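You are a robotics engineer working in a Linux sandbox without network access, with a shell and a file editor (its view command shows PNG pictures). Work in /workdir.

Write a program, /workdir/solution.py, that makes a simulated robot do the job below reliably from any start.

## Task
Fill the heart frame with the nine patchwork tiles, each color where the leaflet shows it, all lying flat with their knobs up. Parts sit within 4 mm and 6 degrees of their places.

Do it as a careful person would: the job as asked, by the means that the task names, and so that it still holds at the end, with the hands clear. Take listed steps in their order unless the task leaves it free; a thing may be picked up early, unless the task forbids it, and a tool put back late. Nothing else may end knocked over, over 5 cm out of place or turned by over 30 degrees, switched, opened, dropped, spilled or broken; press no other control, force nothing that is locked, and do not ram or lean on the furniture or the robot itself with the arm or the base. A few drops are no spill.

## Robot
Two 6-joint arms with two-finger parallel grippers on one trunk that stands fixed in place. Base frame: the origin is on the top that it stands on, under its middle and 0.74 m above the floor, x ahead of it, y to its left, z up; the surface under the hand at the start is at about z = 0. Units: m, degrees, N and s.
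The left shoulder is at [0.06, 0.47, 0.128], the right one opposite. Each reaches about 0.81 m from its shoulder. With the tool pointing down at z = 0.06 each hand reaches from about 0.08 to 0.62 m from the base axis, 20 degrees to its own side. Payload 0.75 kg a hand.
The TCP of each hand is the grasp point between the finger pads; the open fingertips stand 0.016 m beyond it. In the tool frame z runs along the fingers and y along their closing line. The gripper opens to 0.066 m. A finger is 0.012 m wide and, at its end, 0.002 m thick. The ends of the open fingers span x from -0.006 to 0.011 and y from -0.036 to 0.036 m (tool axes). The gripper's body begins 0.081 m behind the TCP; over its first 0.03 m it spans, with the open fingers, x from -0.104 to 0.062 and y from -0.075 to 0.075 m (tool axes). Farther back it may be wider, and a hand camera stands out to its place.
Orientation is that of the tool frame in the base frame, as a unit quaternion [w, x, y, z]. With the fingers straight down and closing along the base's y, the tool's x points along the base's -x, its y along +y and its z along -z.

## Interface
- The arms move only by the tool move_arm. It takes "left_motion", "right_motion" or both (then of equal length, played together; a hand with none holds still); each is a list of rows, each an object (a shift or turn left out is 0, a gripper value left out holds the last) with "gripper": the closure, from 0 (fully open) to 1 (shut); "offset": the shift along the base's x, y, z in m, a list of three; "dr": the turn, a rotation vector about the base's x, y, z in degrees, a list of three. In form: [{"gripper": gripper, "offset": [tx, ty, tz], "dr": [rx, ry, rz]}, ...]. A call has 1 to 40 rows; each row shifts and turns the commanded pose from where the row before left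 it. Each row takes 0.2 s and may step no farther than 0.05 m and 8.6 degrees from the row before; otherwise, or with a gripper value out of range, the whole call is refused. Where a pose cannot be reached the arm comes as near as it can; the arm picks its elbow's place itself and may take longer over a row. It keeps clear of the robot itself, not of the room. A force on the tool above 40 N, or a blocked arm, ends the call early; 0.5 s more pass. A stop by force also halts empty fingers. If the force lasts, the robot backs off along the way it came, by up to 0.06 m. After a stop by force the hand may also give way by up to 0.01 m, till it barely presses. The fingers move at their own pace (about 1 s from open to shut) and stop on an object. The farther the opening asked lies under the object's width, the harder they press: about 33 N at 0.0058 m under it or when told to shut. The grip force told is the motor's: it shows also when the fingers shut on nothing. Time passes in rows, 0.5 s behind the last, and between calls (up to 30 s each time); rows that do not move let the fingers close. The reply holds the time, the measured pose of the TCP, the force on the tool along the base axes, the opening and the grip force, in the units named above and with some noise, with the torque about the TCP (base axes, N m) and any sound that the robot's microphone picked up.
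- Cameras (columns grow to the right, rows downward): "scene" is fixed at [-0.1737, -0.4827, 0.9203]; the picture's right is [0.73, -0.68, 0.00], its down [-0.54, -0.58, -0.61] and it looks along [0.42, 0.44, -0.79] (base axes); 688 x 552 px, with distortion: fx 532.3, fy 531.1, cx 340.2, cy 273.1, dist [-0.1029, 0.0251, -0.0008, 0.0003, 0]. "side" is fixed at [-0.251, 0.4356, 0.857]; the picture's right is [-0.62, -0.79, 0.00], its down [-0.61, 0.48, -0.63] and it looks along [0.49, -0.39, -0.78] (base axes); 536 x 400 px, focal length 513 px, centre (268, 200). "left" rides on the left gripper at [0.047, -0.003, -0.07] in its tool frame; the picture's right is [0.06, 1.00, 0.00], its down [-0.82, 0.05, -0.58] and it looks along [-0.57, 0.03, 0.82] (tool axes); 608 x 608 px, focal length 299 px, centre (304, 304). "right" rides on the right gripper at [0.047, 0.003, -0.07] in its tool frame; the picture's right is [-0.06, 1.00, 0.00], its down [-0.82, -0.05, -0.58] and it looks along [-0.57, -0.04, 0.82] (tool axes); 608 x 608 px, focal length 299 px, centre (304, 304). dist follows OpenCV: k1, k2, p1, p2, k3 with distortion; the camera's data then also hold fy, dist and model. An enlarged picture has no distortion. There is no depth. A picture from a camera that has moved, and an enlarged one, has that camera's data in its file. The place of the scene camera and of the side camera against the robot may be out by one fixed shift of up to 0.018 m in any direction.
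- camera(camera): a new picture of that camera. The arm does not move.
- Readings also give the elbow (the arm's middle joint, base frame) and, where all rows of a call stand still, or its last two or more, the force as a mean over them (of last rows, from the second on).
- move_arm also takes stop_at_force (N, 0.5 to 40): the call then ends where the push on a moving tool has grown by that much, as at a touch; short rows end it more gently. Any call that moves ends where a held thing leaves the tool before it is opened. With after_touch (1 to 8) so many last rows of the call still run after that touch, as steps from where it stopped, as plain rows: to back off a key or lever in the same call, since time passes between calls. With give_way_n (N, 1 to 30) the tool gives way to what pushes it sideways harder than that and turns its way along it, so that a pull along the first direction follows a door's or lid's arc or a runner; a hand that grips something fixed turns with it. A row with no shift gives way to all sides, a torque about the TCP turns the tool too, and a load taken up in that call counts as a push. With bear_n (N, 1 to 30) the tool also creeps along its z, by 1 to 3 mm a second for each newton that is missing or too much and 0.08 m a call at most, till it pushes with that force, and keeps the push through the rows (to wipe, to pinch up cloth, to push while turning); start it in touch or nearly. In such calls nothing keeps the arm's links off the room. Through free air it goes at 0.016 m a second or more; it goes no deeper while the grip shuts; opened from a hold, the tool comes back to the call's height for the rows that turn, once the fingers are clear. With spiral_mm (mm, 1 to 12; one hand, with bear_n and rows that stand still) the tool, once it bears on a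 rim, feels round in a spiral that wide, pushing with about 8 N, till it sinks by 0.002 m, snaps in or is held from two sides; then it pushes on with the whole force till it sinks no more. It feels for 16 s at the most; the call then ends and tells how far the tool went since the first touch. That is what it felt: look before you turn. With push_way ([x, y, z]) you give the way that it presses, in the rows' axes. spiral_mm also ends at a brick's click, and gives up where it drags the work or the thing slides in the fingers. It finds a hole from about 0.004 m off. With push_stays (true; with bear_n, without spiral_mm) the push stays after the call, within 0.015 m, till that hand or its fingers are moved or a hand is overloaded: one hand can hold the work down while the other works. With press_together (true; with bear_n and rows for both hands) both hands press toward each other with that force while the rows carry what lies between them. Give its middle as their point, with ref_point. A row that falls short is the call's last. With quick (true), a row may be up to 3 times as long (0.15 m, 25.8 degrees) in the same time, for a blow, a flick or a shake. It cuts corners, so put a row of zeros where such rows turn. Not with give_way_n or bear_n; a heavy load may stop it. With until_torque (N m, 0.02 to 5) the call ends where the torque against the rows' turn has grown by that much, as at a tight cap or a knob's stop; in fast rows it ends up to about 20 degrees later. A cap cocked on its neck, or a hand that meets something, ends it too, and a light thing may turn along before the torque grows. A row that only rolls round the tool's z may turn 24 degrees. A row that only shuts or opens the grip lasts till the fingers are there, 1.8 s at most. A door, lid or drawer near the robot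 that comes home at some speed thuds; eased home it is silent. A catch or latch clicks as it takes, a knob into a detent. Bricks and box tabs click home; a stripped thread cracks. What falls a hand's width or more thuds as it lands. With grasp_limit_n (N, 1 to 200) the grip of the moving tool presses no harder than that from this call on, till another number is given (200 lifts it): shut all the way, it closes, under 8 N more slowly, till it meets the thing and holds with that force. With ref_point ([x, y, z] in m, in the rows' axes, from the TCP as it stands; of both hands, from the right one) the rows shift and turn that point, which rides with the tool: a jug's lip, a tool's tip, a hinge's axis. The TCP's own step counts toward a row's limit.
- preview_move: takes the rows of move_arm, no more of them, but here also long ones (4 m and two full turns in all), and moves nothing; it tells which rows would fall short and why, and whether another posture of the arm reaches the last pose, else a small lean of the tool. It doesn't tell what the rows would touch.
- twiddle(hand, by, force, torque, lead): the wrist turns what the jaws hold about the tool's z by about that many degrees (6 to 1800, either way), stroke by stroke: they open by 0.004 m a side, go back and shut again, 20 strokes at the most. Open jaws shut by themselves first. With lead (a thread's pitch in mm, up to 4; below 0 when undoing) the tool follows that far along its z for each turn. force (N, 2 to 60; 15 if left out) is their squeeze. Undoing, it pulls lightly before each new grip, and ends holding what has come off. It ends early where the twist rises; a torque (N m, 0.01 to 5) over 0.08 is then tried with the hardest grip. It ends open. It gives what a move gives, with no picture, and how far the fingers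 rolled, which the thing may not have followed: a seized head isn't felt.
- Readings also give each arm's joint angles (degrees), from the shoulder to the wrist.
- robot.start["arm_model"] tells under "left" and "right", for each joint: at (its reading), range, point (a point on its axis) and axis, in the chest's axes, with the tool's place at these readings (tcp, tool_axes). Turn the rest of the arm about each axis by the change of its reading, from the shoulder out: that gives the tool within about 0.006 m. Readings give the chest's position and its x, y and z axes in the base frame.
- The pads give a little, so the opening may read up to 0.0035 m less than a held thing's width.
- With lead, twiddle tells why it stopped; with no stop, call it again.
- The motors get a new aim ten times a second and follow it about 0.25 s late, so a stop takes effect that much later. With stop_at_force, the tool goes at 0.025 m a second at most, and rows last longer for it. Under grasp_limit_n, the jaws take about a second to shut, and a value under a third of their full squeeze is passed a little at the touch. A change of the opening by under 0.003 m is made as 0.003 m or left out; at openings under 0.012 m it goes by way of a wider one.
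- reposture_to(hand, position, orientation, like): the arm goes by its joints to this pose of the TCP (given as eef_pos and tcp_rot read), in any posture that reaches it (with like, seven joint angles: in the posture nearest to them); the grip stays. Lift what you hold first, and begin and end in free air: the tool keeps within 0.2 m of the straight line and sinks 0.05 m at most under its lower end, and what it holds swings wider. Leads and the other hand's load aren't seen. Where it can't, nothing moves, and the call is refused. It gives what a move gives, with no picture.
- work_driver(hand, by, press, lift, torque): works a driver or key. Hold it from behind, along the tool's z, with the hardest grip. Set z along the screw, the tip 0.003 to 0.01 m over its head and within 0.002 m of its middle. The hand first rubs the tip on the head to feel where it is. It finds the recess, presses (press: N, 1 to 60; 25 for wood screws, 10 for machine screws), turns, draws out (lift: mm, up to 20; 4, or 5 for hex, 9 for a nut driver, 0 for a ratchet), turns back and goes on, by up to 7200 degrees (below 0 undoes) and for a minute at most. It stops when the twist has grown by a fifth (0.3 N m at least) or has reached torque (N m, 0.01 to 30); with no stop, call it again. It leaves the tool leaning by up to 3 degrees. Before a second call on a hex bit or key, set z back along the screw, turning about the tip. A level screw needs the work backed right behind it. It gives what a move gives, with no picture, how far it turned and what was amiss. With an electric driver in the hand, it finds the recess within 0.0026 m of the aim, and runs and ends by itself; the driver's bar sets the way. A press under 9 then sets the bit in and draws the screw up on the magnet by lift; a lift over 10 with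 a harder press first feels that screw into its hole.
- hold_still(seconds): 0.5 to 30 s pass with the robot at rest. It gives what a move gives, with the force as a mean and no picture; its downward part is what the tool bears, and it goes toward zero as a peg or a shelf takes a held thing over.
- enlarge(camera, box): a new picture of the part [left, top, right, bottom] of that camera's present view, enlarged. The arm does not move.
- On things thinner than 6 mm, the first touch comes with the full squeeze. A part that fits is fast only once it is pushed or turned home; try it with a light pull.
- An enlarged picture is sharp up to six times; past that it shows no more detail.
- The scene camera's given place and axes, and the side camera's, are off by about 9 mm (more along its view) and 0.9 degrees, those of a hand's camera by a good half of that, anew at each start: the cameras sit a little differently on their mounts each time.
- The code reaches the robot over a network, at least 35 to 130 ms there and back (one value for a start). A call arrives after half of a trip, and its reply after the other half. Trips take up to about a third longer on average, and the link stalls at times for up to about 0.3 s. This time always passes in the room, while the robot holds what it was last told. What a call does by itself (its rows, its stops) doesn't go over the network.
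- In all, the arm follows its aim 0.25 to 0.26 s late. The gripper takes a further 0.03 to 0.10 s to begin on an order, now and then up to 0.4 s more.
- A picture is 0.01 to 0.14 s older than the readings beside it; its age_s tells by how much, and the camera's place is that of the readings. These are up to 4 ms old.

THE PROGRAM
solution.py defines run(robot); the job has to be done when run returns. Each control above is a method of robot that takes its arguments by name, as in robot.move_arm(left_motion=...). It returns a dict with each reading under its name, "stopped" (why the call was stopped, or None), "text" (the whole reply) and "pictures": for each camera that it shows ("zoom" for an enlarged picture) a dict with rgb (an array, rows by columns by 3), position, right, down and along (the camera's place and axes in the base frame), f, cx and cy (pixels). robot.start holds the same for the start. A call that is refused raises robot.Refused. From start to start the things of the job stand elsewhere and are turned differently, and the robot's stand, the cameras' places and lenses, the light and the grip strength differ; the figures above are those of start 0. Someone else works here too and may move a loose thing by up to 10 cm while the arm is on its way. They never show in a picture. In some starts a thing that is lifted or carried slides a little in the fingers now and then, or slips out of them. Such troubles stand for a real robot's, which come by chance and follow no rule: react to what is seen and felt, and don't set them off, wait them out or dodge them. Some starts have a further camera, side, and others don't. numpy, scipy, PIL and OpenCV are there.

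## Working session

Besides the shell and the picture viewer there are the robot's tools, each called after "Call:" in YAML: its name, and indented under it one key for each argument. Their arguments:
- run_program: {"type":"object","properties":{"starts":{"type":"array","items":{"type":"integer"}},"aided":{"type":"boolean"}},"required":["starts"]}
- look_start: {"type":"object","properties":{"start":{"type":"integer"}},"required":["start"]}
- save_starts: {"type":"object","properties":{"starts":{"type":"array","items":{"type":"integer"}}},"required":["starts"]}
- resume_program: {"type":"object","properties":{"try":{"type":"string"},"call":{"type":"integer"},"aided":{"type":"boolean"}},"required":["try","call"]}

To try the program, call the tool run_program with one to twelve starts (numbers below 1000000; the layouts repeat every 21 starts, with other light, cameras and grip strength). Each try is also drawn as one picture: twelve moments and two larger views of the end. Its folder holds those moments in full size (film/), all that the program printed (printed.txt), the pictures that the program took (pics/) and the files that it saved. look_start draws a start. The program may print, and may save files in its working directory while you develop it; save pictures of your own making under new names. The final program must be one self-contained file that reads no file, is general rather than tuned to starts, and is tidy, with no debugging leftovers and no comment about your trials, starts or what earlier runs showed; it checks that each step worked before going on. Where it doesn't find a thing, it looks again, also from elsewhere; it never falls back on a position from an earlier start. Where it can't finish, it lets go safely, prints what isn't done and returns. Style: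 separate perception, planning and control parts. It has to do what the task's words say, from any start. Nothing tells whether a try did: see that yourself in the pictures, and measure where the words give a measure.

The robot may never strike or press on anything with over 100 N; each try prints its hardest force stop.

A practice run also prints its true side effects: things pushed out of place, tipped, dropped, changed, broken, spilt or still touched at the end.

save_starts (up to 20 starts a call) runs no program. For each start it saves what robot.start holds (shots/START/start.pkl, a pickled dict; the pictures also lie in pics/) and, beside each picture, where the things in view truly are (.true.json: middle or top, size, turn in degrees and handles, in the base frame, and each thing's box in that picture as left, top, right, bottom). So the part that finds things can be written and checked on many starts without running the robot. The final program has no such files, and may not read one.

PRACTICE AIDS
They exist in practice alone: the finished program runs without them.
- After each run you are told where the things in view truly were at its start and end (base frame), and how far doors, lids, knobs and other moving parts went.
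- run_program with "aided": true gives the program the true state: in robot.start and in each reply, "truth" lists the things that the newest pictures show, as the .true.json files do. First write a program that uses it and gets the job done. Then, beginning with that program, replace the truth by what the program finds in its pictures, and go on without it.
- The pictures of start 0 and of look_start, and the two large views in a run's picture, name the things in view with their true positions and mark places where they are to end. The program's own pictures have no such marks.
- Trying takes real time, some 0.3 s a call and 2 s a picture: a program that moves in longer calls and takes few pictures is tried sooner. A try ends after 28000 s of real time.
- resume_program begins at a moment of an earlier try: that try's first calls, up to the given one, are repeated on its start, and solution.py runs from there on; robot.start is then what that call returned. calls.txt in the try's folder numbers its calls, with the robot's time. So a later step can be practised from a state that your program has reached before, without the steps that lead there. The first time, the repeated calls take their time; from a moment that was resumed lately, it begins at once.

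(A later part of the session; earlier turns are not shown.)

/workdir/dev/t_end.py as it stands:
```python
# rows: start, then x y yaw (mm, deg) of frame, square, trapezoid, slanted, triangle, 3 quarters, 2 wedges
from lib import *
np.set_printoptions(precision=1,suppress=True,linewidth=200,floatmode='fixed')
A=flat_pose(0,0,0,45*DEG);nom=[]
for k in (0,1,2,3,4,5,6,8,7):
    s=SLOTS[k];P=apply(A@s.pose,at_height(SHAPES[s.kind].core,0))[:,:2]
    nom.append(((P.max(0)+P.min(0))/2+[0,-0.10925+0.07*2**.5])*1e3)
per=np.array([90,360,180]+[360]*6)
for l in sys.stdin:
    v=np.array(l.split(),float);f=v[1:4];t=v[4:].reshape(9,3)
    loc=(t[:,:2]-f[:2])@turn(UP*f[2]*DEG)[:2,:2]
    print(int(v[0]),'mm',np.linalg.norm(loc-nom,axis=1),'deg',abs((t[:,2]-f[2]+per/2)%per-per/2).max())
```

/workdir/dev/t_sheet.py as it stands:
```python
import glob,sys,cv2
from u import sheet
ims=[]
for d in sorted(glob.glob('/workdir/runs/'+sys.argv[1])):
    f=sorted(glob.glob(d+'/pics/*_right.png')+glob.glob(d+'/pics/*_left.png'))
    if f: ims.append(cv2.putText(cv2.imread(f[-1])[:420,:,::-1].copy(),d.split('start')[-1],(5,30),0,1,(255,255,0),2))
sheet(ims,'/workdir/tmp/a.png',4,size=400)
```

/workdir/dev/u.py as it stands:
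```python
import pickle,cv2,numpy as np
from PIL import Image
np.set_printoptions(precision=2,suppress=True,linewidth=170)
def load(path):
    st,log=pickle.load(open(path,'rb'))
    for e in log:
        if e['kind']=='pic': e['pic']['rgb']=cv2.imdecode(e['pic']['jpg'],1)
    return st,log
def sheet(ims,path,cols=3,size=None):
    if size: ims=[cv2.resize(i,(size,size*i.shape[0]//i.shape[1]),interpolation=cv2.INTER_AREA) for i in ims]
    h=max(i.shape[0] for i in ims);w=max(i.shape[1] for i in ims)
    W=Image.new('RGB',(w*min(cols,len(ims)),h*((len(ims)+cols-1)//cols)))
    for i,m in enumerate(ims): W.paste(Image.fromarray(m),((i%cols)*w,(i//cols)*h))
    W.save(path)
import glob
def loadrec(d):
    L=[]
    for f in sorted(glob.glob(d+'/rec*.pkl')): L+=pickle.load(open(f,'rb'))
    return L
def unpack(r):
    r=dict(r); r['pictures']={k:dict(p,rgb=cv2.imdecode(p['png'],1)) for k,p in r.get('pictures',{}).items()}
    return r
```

Call:
run_program:
  starts: [347,369,391,413,435,457,479,501,523,545]

```text
start 347: the program ran to its end; ended at 1152 s after 566 calls; force stops 0; side effects: none; picture: runs/017_start347/film.png
truly, at the start (base frame, m): heart frame middle [0.205, 0.043, 0.024], turned 85.0 degrees; square tile middle [0.306, -0.211, 0.024], turned -137.0 degrees; trapezoid tile middle [0.477, 0.276, 0.024], turned -51.0 degrees; slanted tile middle [0.147, -0.243, 0.023], turned -34.0 degrees; triangle tile middle [0.427, 0.091, 0.024], turned 9.0 degrees; quarter tile middle [0.431, -0.329, 0.024], turned 18.0 degrees; quarter tile middle [0.241, 0.381, 0.024], turned 114.0 degrees; quarter tile middle [0.362, 0.326, 0.024], turned -51.0 degrees; wedge tile middle [0.249, -0.354, 0.024], turned 107.0 degrees; wedge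 tile middle [0.354, 0.214, 0.024], turned 14.0 degrees; patchwork project board middle [0.335, 0.012, 0.005], turned -96.0 degrees; patchwork leaflet middle [0.6, -0.017, 0.133], turned -96.0 degrees
truly, at the end (base frame, m): heart frame middle [0.205, 0.043, 0.024], turned 85.0 degrees; square tile middle [0.264, 0.036, 0.044], turned 175.0 degrees; trapezoid tile middle [0.197, 0.092, 0.044], turned 85.0 degrees; slanted tile middle [0.189, 0.019, 0.044], turned -95.0 degrees; triangle tile middle [0.208, -0.032, 0.044], turned 85.0 degrees; quarter tile middle [0.159, -0.039, 0.044], turned 86.0 degrees; quarter tile middle [0.129, 0.0, 0.043], turned 84.0 degrees; quarter tile middle [0.136, 0.096, 0.043], turned 86.0 degrees; wedge tile middle [0.15, 0.133, 0.043], turned 85.0 degrees; wedge tile middle [0.201, 0.127, 0.044], turned 85.0 degrees; patchwork project board middle [0.335, 0.012, 0.005], turned -96.0 degrees
Setback: stopped in row 5 (left hand): the held thing left the tool; the commanded pose is now the measured one
Setback: the frame is not where it was
Setback: the frame is not where it was
Setback: stopped in row 6 (left hand): the held thing left the tool; the commanded pose is now the measured one
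Setback: the red tile is not where it was
Setback: a pose is beyond the right arm's reach
All nine tiles are in place.

start 369: the program ran to its end; ended at 929 s after 424 calls; force stops 0; side effects: none; picture: runs/017_start369/film.png
truly, at the start (base frame, m): heart frame middle [0.335, -0.027, 0.024], turned -90.0 degrees; square tile middle [0.17, -0.273, 0.022], turned 127.0 degrees; trapezoid tile middle [0.509, 0.265, 0.021], turned -82.0 degrees; slanted tile middle [0.369, -0.405, 0.024], turned 39.0 degrees; triangle tile middle [0.166, -0.102, 0.02], turned -3.0 degrees; quarter tile middle [0.513, -0.396, 0.019], turned -54.0 degrees; quarter tile middle [0.157, 0.352, 0.02], turned -92.0 degrees; quarter tile middle [0.328, 0.288, 0.024], turned -45.0 degrees; wedge tile middle [0.41, -0.226, 0.024], turned 94.0 degrees; wedge tile middle [0.332, 0.176, 0.024], turned 20.0 degrees; patchwork project board middle [0.335, -0.027, 0.005], turned -90.0 degrees; patchwork leaflet middle [0.606, -0.083, 0.133], turned -90.0 degrees
truly, at the end (base frame, m): heart frame middle [0.334, -0.027, 0.024], turned -90.0 degrees; square tile middle [0.273, -0.027, 0.044], turned 0.0 degrees; trapezoid tile middle [0.347, -0.077, 0.044], turned -90.0 degrees; slanted tile middle [0.347, -0.004, 0.044], turned -90.0 degrees; triangle tile middle [0.322, 0.046, 0.044], turned -89.0 degrees; quarter tile middle [0.372, 0.059, 0.044], turned -89.0 degrees; quarter tile middle [0.408, 0.022, 0.044], turned -89.0 degrees; quarter tile middle [0.41, -0.075, 0.044], turned -90.0 degrees; wedge tile middle [0.399, -0.112, 0.044], turned -89.0 degrees; wedge tile middle [0.348, -0.112, 0.044], turned -90.0 degrees; patchwork project board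 middle [0.335, -0.027, 0.005], turned -90.0 degrees; patchwork leaflet middle [0.606, -0.083, 0.133], turned -90.0 degrees
All nine tiles are in place.

start 391: the program ran to its end; ended at 879 s after 404 calls; force stops 0; side effects: none; picture: runs/017_start391/film.png
truly, at the start (base frame, m): heart frame middle [0.34, -0.017, 0.024], turned -98.0 degrees; square tile middle [0.306, -0.239, 0.024], turned -139.0 degrees; trapezoid tile middle [0.519, 0.31, 0.024], turned -172.0 degrees; slanted tile middle [0.165, -0.218, 0.024], turned 140.0 degrees; triangle tile middle [0.303, 0.17, 0.024], turned 71.0 degrees; quarter tile middle [0.35, -0.424, 0.02], turned -108.0 degrees; quarter tile middle [0.237, 0.349, 0.024], turned -146.0 degrees; quarter tile middle [0.378, 0.296, 0.024], turned -53.0 degrees; wedge tile middle [0.428, -0.322, 0.024], turned -121.0 degrees; wedge tile middle [0.472, 0.15, 0.024], turned 165.0 degrees; patchwork project board middle [0.341, -0.017, 0.005], turned -98.0 degrees; patchwork leaflet middle [0.614, -0.07, 0.133], turned -96.0 degrees
truly, at the end (base frame, m): heart frame middle [0.34, -0.017, 0.024], turned -98.0 degrees; square tile middle [0.28, -0.009, 0.044], turned 172.0 degrees; trapezoid tile middle [0.347, -0.068, 0.044], turned -98.0 degrees; slanted tile middle [0.356, 0.004, 0.044], turned -98.0 degrees; triangle tile middle [0.339, 0.057, 0.044], turned -99.0 degrees; quarter tile middle [0.389, 0.062, 0.044], turned -97.0 degrees; quarter tile middle [0.421, 0.022, 0.044], turned -98.0 degrees; quarter tile middle [0.408, -0.075, 0.044], turned -98.0 degrees; wedge tile middle [0.391, -0.109, 0.044], turned -98.0 degrees; wedge tile middle [0.343, -0.103, 0.044], turned -98.0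 degrees; patchwork project board middle [0.341, -0.017, 0.005], turned -98.0 degrees
All nine tiles are in place.

start 413: the program ran to its end; ended at 829 s after 392 calls; force stops 1, the hardest at 40 N; side effects: none; picture: runs/017_start413/film.png
truly, at the start (base frame, m): heart frame middle [0.347, 0.0, 0.024], turned -89.0 degrees; square tile middle [0.347, -0.225, 0.024], turned -130.0 degrees; trapezoid tile middle [0.457, 0.28, 0.024], turned -44.0 degrees; slanted tile middle [0.206, -0.304, 0.024], turned 170.0 degrees; triangle tile middle [0.216, 0.223, 0.024], turned 94.0 degrees; quarter tile middle [0.495, -0.32, 0.024], turned 121.0 degrees; quarter tile middle [0.238, 0.328, 0.024], turned -134.0 degrees; quarter tile middle [0.337, 0.315, 0.024], turned -44.0 degrees; wedge tile middle [0.469, -0.206, 0.024], turned 61.0 degrees; wedge tile middle [0.342, 0.203, 0.024], turned 21.0 degrees; patchwork project board middle [0.348, 0.0, 0.005], turned -89.0 degrees; patchwork leaflet middle [0.627, -0.004, 0.133], turned -93.0 degrees
truly, at the end (base frame, m): heart frame middle [0.347, -0.001, 0.024], turned -89.0 degrees; square tile middle [0.287, -0.003, 0.044], turned 1.0 degrees; trapezoid tile middle [0.361, -0.05, 0.044], turned -89.0 degrees; slanted tile middle [0.36, 0.024, 0.044], turned 91.0 degrees; triangle tile middle [0.335, 0.072, 0.044], turned -89.0 degrees; quarter tile middle [0.384, 0.084, 0.044], turned -89.0 degrees; quarter tile middle [0.42, 0.05, 0.044], turned -89.0 degrees; quarter tile middle [0.423, -0.048, 0.044], turned -89.0 degrees; wedge tile middle [0.412, -0.085, 0.044], turned -88.0 degrees; wedge tile middle [0.363, -0.086, 0.044], turned -89.0 degrees; patchwork project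 board middle [0.348, 0.0, 0.005], turned -89.0 degrees
All nine tiles are in place.

start 435: the program ran to its end; ended at 897 s after 413 calls; force stops 0; side effects: none; picture: runs/017_start435/film.png
truly, at the start (base frame, m): heart frame middle [0.328, -0.045, 0.024], turned -92.0 degrees; square tile middle [0.357, -0.253, 0.024], turned -17.0 degrees; trapezoid tile middle [0.45, 0.229, 0.024], turned -47.0 degrees; slanted tile middle [0.287, -0.441, 0.022], turned 15.0 degrees; triangle tile middle [0.182, 0.197, 0.024], turned 80.0 degrees; quarter tile middle [0.49, -0.391, 0.02], turned -31.0 degrees; quarter tile middle [0.172, 0.309, 0.021], turned 72.0 degrees; quarter tile middle [0.331, 0.27, 0.024], turned -47.0 degrees; wedge tile middle [0.194, -0.294, 0.024], turned 145.0 degrees; wedge tile middle [0.331, 0.158, 0.024], turned 18.0 degrees; patchwork project board middle [0.329, -0.045, 0.005], turned -92.0 degrees; patchwork leaflet middle [0.595, -0.053, 0.133], turned -92.0 degrees
truly, at the end (base frame, m): heart frame middle [0.327, -0.045, 0.024], turned -92.0 degrees; square tile middle [0.266, -0.044, 0.044], turned -92.0 degrees; trapezoid tile middle [0.339, -0.096, 0.044], turned -92.0 degrees; slanted tile middle [0.341, -0.023, 0.044], turned 88.0 degrees; triangle tile middle [0.318, 0.028, 0.044], turned -91.0 degrees; quarter tile middle [0.369, 0.038, 0.044], turned -91.0 degrees; quarter tile middle [0.404, 0.002, 0.044], turned -92.0 degrees; quarter tile middle [0.401, -0.096, 0.044], turned -92.0 degrees; wedge tile middle [0.387, -0.133, 0.044], turned -92.0 degrees; wedge tile middle [0.339, -0.132, 0.044], turned -92.0 degrees; patchwork project board middle [0.328, -0.045, 0.005], turned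 -92.0 degrees
Setback: the teal tile is not where it was
All nine tiles are in place.

start 457: the program ran to its end; ended at 857 s after 392 calls; force stops 0; side effects: none; picture: runs/017_start457/film.png
truly, at the start (base frame, m): heart frame middle [0.357, -0.017, 0.024], turned -88.0 degrees; square tile middle [0.343, -0.271, 0.024], turned -86.0 degrees; trapezoid tile middle [0.464, 0.264, 0.024], turned -43.0 degrees; slanted tile middle [0.216, -0.288, 0.024], turned 161.0 degrees; triangle tile middle [0.221, 0.188, 0.024], turned 82.0 degrees; quarter tile middle [0.361, -0.377, 0.024], turned -89.0 degrees; quarter tile middle [0.216, 0.336, 0.024], turned -168.0 degrees; quarter tile middle [0.343, 0.298, 0.024], turned -43.0 degrees; wedge tile middle [0.461, -0.22, 0.024], turned -28.0 degrees; wedge tile middle [0.349, 0.186, 0.024], turned 22.0 degrees; patchwork project board middle [0.358, -0.017, 0.005], turned -88.0 degrees; patchwork leaflet middle [0.634, -0.004, 0.133], turned -90.0 degrees
truly, at the end (base frame, m): heart frame middle [0.357, -0.017, 0.024], turned -88.0 degrees; square tile middle [0.296, -0.019, 0.044], turned -179.0 degrees; trapezoid tile middle [0.371, -0.067, 0.044], turned -88.0 degrees; slanted tile middle [0.368, 0.007, 0.044], turned 91.0 degrees; triangle tile middle [0.343, 0.057, 0.044], turned -88.0 degrees; quarter tile middle [0.393, 0.069, 0.044], turned -88.0 degrees; quarter tile middle [0.429, 0.034, 0.044], turned -88.0 degrees; quarter tile middle [0.433, -0.063, 0.044], turned -88.0 degrees; wedge tile middle [0.423, -0.099, 0.044], turned -88.0 degrees; wedge tile middle [0.373, -0.102, 0.044], turned -89.0 degrees; patchwork project board middle [0.358, -0.017, 0.005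], turned -88.0 degrees
Setback: the purple tile is not where it was
All nine tiles are in place.

start 479: the program ran to its end; ended at 810 s after 388 calls; force stops 0; side effects: none; picture: runs/017_start479/film.png
truly, at the start (base frame, m): heart frame middle [0.339, -0.003, 0.024], turned -96.0 degrees; square tile middle [0.31, -0.226, 0.024], turned -137.0 degrees; trapezoid tile middle [0.483, 0.261, 0.024], turned -51.0 degrees; slanted tile middle [0.152, -0.205, 0.022], turned 34.0 degrees; triangle tile middle [0.258, 0.217, 0.024], turned 39.0 degrees; quarter tile middle [0.382, -0.384, 0.024], turned 38.0 degrees; quarter tile middle [0.217, 0.396, 0.022], turned 145.0 degrees; quarter tile middle [0.368, 0.311, 0.024], turned -51.0 degrees; wedge tile middle [0.415, -0.218, 0.024], turned -36.0 degrees; wedge tile middle [0.359, 0.2, 0.024], turned 14.0 degrees; patchwork project board middle [0.34, -0.003, 0.005], turned -96.0 degrees; patchwork leaflet middle [0.609, -0.033, 0.133], turned -95.0 degrees
truly, at the end (base frame, m): heart frame middle [0.339, -0.002, 0.024], turned -96.0 degrees; square tile middle [0.278, 0.003, 0.044], turned 174.0 degrees; trapezoid tile middle [0.346, -0.053, 0.044], turned -96.0 degrees; slanted tile middle [0.354, 0.021, 0.044], turned -96.0 degrees; triangle tile middle [0.333, 0.071, 0.044], turned -96.0 degrees; quarter tile middle [0.386, 0.078, 0.044], turned -96.0 degrees; quarter tile middle [0.418, 0.04, 0.044], turned -97.0 degrees; quarter tile middle [0.408, -0.058, 0.044], turned -96.0 degrees; wedge tile middle [0.392, -0.093, 0.044], turned -95.0 degrees; wedge tile middle [0.344, -0.089, 0.044], turned -96.0 degrees; patchwork project board middle [0.34, -0.003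, 0.005], turned -96.0 degrees
All nine tiles are in place.

start 501: the program ran to its end; ended at 755 s after 343 calls; force stops 0; side effects: none; picture: runs/017_start501/film.png
truly, at the start (base frame, m): heart frame middle [0.277, 0.007, 0.024], turned -89.0 degrees; square tile middle [0.305, -0.21, 0.024], turned 70.0 degrees; trapezoid tile middle [0.449, 0.366, 0.021], turned 43.0 degrees; slanted tile middle [0.113, -0.292, 0.022], turned -73.0 degrees; triangle tile middle [0.121, 0.212, 0.024], turned -64.0 degrees; quarter tile middle [0.39, -0.376, 0.023], turned 134.0 degrees; quarter tile middle [0.171, 0.336, 0.024], turned -134.0 degrees; quarter tile middle [0.269, 0.322, 0.024], turned -44.0 degrees; wedge tile middle [0.43, -0.249, 0.024], turned -94.0 degrees; wedge tile middle [0.393, 0.228, 0.024], turned 5.0 degrees; patchwork project board middle [0.278, 0.007, 0.005], turned -89.0 degrees; patchwork leaflet middle [0.545, 0.009, 0.133], turned -89.0 degrees
truly, at the end (base frame, m): heart frame middle [0.277, 0.007, 0.024], turned -89.0 degrees; square tile middle [0.216, 0.006, 0.044], turned 1.0 degrees; trapezoid tile middle [0.29, -0.042, 0.044], turned -89.0 degrees; slanted tile middle [0.29, 0.031, 0.044], turned 90.0 degrees; triangle tile middle [0.264, 0.08, 0.044], turned -90.0 degrees; quarter tile middle [0.314, 0.092, 0.044], turned -89.0 degrees; quarter tile middle [0.351, 0.057, 0.044], turned -90.0 degrees; quarter tile middle [0.352, -0.041, 0.044], turned -89.0 degrees; wedge tile middle [0.341, -0.078, 0.044], turned -90.0 degrees; wedge tile middle [0.292, -0.078, 0.044], turned -90.0 degrees; patchwork project board middle [0.278, 0.007, 0.005], turned -89.0 degrees
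All nine tiles are in place.

start 523: the program ran to its end; ended at 791 s after 354 calls; force stops 0; side effects: none; picture: runs/017_start523/film.png
truly, at the start (base frame, m): heart frame middle [0.331, 0.049, 0.024], turned -89.0 degrees; square tile middle [0.33, -0.176, 0.024], turned -130.0 degrees; trapezoid tile middle [0.441, 0.328, 0.024], turned -44.0 degrees; slanted tile middle [0.209, -0.27, 0.024], turned 14.0 degrees; triangle tile middle [0.224, 0.257, 0.024], turned 46.0 degrees; quarter tile middle [0.476, -0.262, 0.024], turned 103.0 degrees; quarter tile middle [0.196, 0.384, 0.024], turned 172.0 degrees; quarter tile middle [0.321, 0.364, 0.024], turned -44.0 degrees; wedge tile middle [0.432, -0.156, 0.024], turned -29.0 degrees; wedge tile middle [0.326, 0.252, 0.024], turned 21.0 degrees; patchwork project board middle [0.332, 0.049, 0.005], turned -89.0 degrees
truly, at the end (base frame, m): heart frame middle [0.331, 0.049, 0.024], turned -89.0 degrees; square tile middle [0.27, 0.048, 0.044], turned 1.0 degrees; trapezoid tile middle [0.343, 0.001, 0.044], turned -89.0 degrees; slanted tile middle [0.344, 0.074, 0.044], turned -89.0 degrees; triangle tile middle [0.317, 0.122, 0.044], turned -89.0 degrees; quarter tile middle [0.368, 0.134, 0.044], turned -90.0 degrees; quarter tile middle [0.405, 0.099, 0.044], turned -89.0 degrees; quarter tile middle [0.406, 0.002, 0.044], turned -90.0 degrees; wedge tile middle [0.395, -0.035, 0.044], turned -90.0 degrees; wedge tile middle [0.344, -0.036, 0.044], turned -90.0 degrees; patchwork project board middle [0.332, 0.049, 0.005], turned -89.0 degrees
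All nine tiles are in place.

start 545: the program ran to its end; ended at 942 s after 437 calls; force stops 0; side effects: none; picture: runs/017_start545/film.png
truly, at the start (base frame, m): heart frame middle [0.324, -0.045, 0.024], turned -92.0 degrees; square tile middle [0.313, -0.269, 0.024], turned -133.0 degrees; trapezoid tile middle [0.446, 0.23, 0.024], turned -47.0 degrees; slanted tile middle [0.146, -0.279, 0.022], turned -97.0 degrees; triangle tile middle [0.186, 0.227, 0.024], turned -131.0 degrees; quarter tile middle [0.455, -0.376, 0.024], turned 140.0 degrees; quarter tile middle [0.194, 0.324, 0.024], turned 175.0 degrees; quarter tile middle [0.328, 0.271, 0.024], turned -47.0 degrees; wedge tile middle [0.416, -0.253, 0.024], turned -32.0 degrees; wedge tile middle [0.319, 0.159, 0.024], turned -94.0 degrees; patchwork project board middle [0.325, -0.045, 0.005], turned -92.0 degrees; patchwork leaflet middle [0.591, -0.053, 0.133], turned -92.0 degrees
truly, at the end (base frame, m): heart frame middle [0.324, -0.044, 0.024], turned -92.0 degrees; square tile middle [0.263, -0.042, 0.044], turned 178.0 degrees; trapezoid tile middle [0.335, -0.095, 0.044], turned -92.0 degrees; slanted tile middle [0.337, -0.022, 0.044], turned 88.0 degrees; triangle tile middle [0.314, 0.03, 0.044], turned -92.0 degrees; quarter tile middle [0.364, 0.04, 0.044], turned -90.0 degrees; quarter tile middle [0.399, 0.004, 0.044], turned -91.0 degrees; quarter tile middle [0.398, -0.095, 0.044], turned -92.0 degrees; wedge tile middle [0.384, -0.131, 0.044], turned -91.0 degrees; wedge tile middle [0.336, -0.13, 0.044], turned -92.0 degrees; patchwork project board middle [0.325, -0.045, 0.005], turned -92.0 degrees
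Setback: stopped in row 5 (left hand): the held thing left the tool; the commanded pose is now the measured one
All nine tiles are in place.
```

```bash
cd /workdir/dev && python t_end.py <<'EOF'
347 205 43 85 264 36 175 197 92 85 189 19 -95 208 -32 85 159 -39 86 129 0 84 136 96 86 150 133 85 201 127 85
369 334 -27 -90 273 -27 0 347 -77 -90 347 -4 -90 322 46 -89 372 59 -89 408 22 -89 410 -75 -90 399 -112 -89 348 -112 -90
391 340 -17 -98 280 -9 172 347 -68 -98 356 4 -98 339 57 -99 389 62 -97 421 22 -98 408 -75 -98 391 -109 -98 343 -103 -98
413 347 -1 -89 287 -3 1 361 -50 -89 360 24 91 335 72 -89 384 84 -89 420 50 -89 423 -48 -89 412 -85 -88 363 -86 -89
435 327 -45 -92 266 -44 -92 339 -96 -92 341 -23 88 318 28 -91 369 38 -91 404 2 -92 401 -96 -92 387 -133 -92 339 -132 -92
457 357 -17 -88 296 -19 -179 371 -67 -88 368 7 91 343 57 -88 393 69 -88 429 34 -88 433 -63 -88 423 -99 -88 373 -102 -89
479 339 -2 -96 278 3 174 346 -53 -96 354 21 -96 333 71 -96 386 78 -96 418 40 -97 408 -58 -96 392 -93 -95 344 -89 -96
501 277 7 -89 216 6 1 290 -42 -89 290 31 90 264 80 -90 314 92 -89 351 57 -90 352 -41 -89 341 -78 -90 292 -78 -90
523 331 49 -89 270 48 1 343 1 -89 344 74 -89 317 122 -89 368 134 -90 405 99 -89 406 2 -90 395 -35 -90 344 -36 -90
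545 324 -44 -92 263 -42 178 335 -95 -92 337 -22 88 314 30 -92 364 40 -90 399 4 -91 398 -95 -92 384 -131 -91 336 -130 -92
EOF
python t_sheet.py '017_*'
cd ..; for s in 347 413 545; do echo == $s; grep -n -i -E "stopp|thud|left the tool|sound" runs/017_start$s/calls.txt | cut -c1-260 | head -20; done; head -5 runs/017_start413/calls.txt | cut -c1-300
```

```text
347 mm [1.9 1.8 0.9 0.9 1.1 2.6 3.0 1.2 4.1] deg 1.0
369 mm [1.2 1.1 2.3 2.0 1.7 0.7 2.1 1.4 1.0] deg 1.0
391 mm [0.9 0.4 2.3 1.3 1.7 0.5 1.8 1.6 0.8] deg 1.0
413 mm [1.0 0.6 1.1 0.9 0.9 0.7 1.3 0.4 0.4] deg 1.0
435 mm [1.7 1.4 2.6 1.8 0.4 0.8 1.6 0.7 1.0] deg 1.0
457 mm [1.3 2.0 2.9 1.3 0.3 1.3 0.9 1.4 1.8] deg 1.0
479 mm [2.0 1.7 2.0 3.9 0.9 0.6 1.0 1.6 0.9] deg 1.0
501 mm [1.3 1.6 1.5 1.6 0.9 0.9 0.4 1.3 1.3] deg 1.0
523 mm [1.3 2.8 1.1 2.6 0.9 0.9 1.3 1.2 3.3] deg 1.0
545 mm [1.3 1.7 3.2 2.3 2.3 1.7 1.6 1.0 0.2] deg 2.0
== 347
== 413
== 545
1 3.0 s move_arm
2 6.4 s move_arm
3 6.5 s camera
4 11.8 s move_arm
5 11.8 s camera
```

View /workdir/runs/017_start347/film.png

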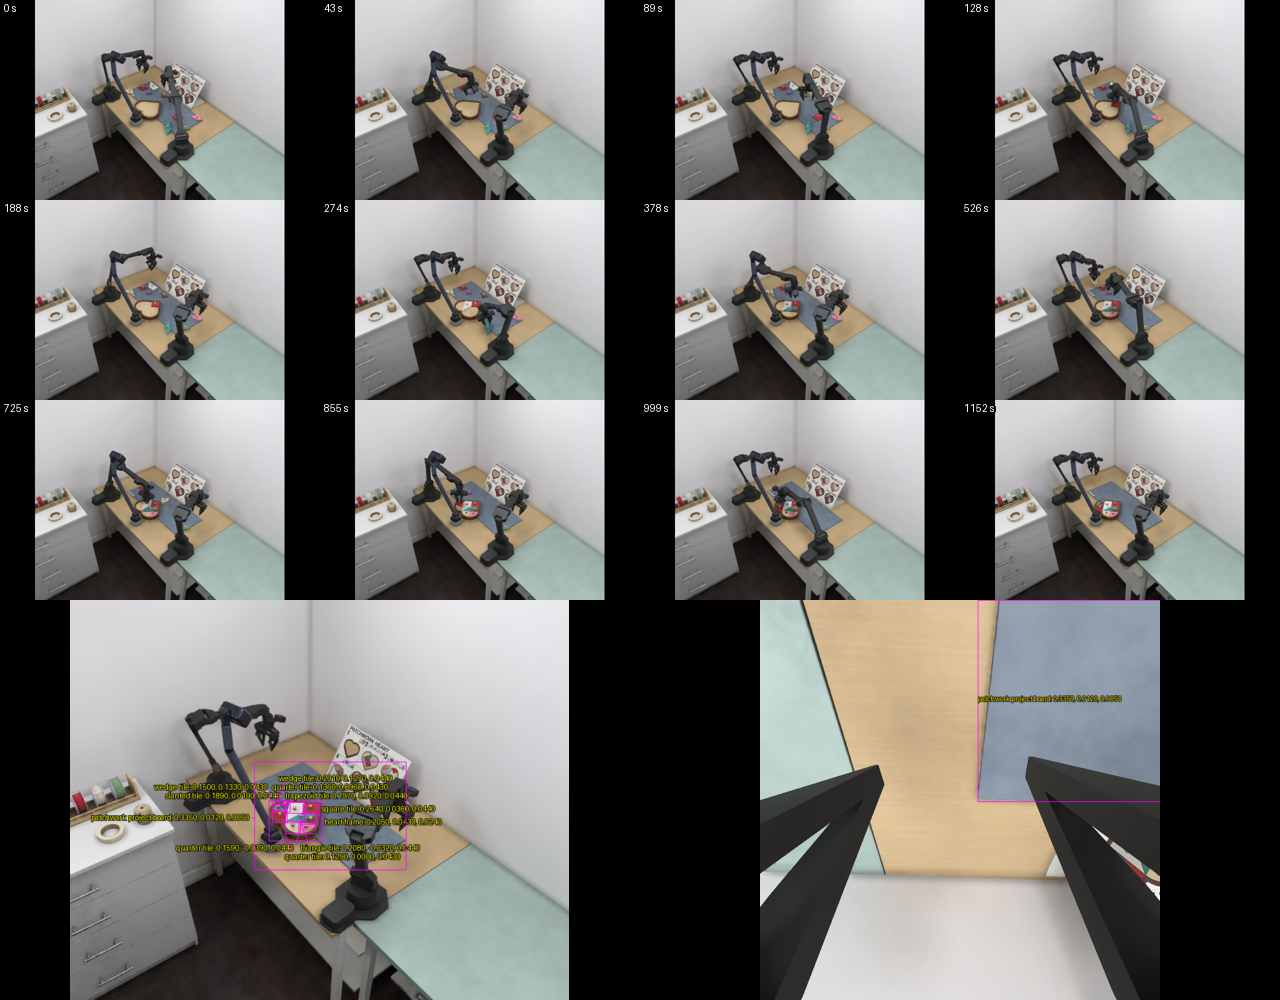

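View /workdir/tmp/a.png

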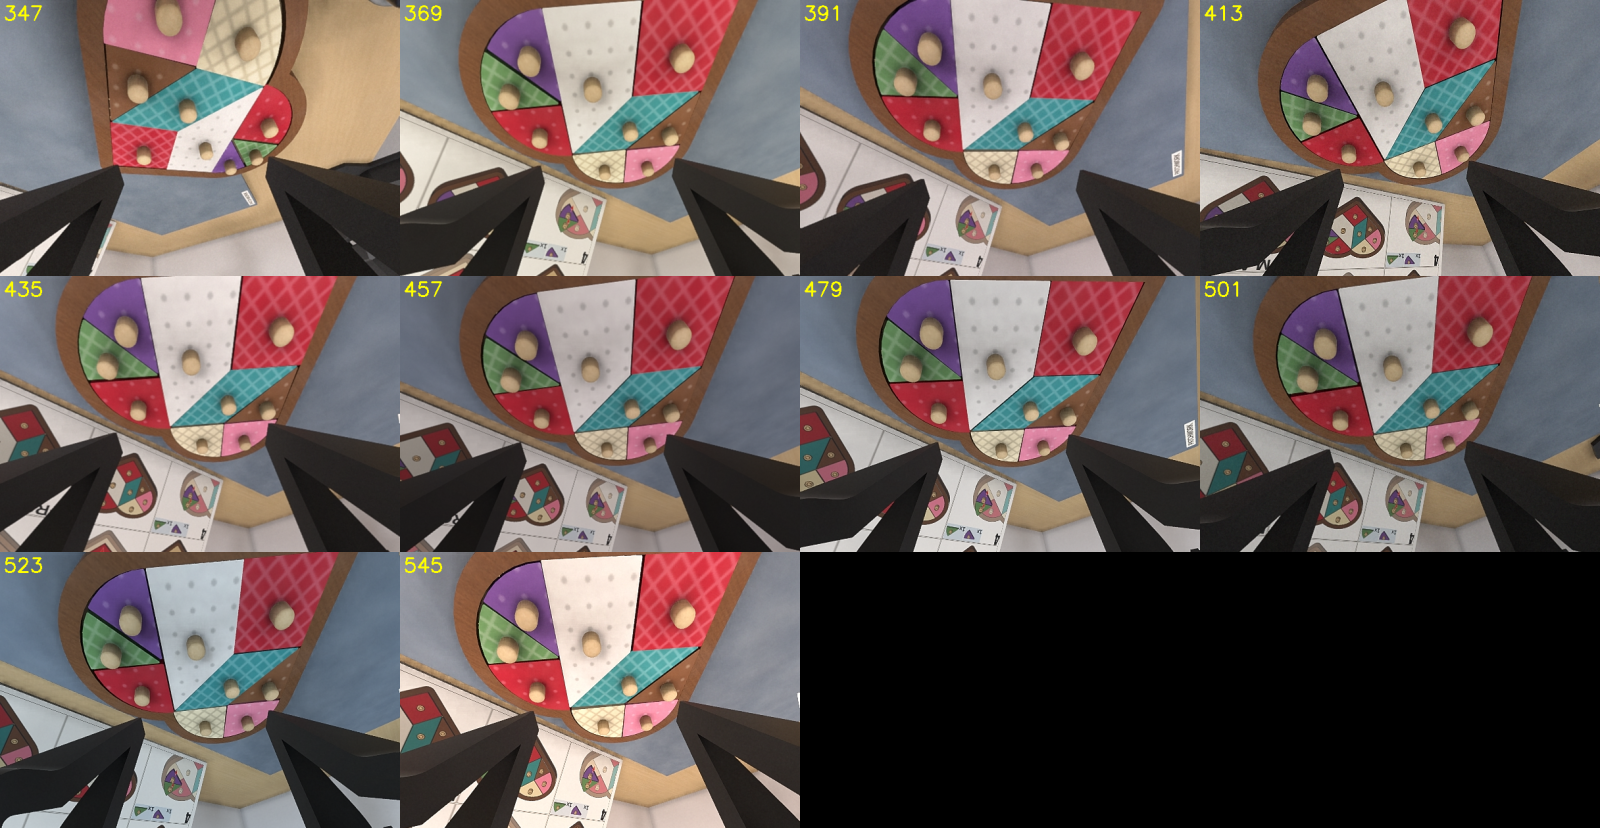

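```bash
cd /workdir; cat build.sh; wc -l src/*; ls dev; ls runs/017_start347 runs/017_start347/film; ls runs/017_start347/pics | wc -l; ls runs/017_start347/pics | tail -12
```

```text
#!/bin/bash
# ./build.sh final | ./build.sh [extra dev files]
cd /workdir
if [ "$1" = final ]; then cat src/*.py | grep -v '#DEV' > solution.py; else cat src/*.py "$@" dev/rec.py > solution.py; fi
python -m py_compile solution.py && wc -l solution.py
  327 src/a_base.py
  541 src/b_vision.py
  297 src/c_eyes.py
  278 src/d_plan.py
  107 src/e_arm.py
  424 src/f_job.py
 1974 total
an2.py
an4.py
e1.py
e2.py
ed.py
exp1.py
exp2.py
exp3.py
exp4.py
fing.py
fing2.py
fitframe.py
fitframe2.py
fittile.py
geo.py
inject.py
kin0.py
lg.sh
lib.py
q.py
rec.py
replay.py
sh.py
t_check.py
t_col.py
t_end.py
t_err.py
t_f2.py
t_false.py
t_fing.py
t_leaf0.py
t_moves.py
t_odd.py
t_re.py
t_refind.py
t_resid.py
t_sheet.py
t_stats.py
t_survey.py
t_tmp.py
t_true.py
u.py
runs/017_start347:
calls.txt
film
film.png
pics
printed.txt
solution.py

runs/017_start347/film:
00_0s.png
01_43s.png
02_89s.png
03_128s.png
04_188s.png
05_274s.png
06_378s.png
07_526s.png
08_725s.png
09_855s.png
10_999s.png
11_1152s.png
518
616_zoom.json
616_zoom.png
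617_zoom.json
617_zoom.png
618_zoom.json
618_zoom.png
619_zoom.json
619_zoom.png
620_zoom.json
620_zoom.png
621_zoom.json
621_zoom.png
```

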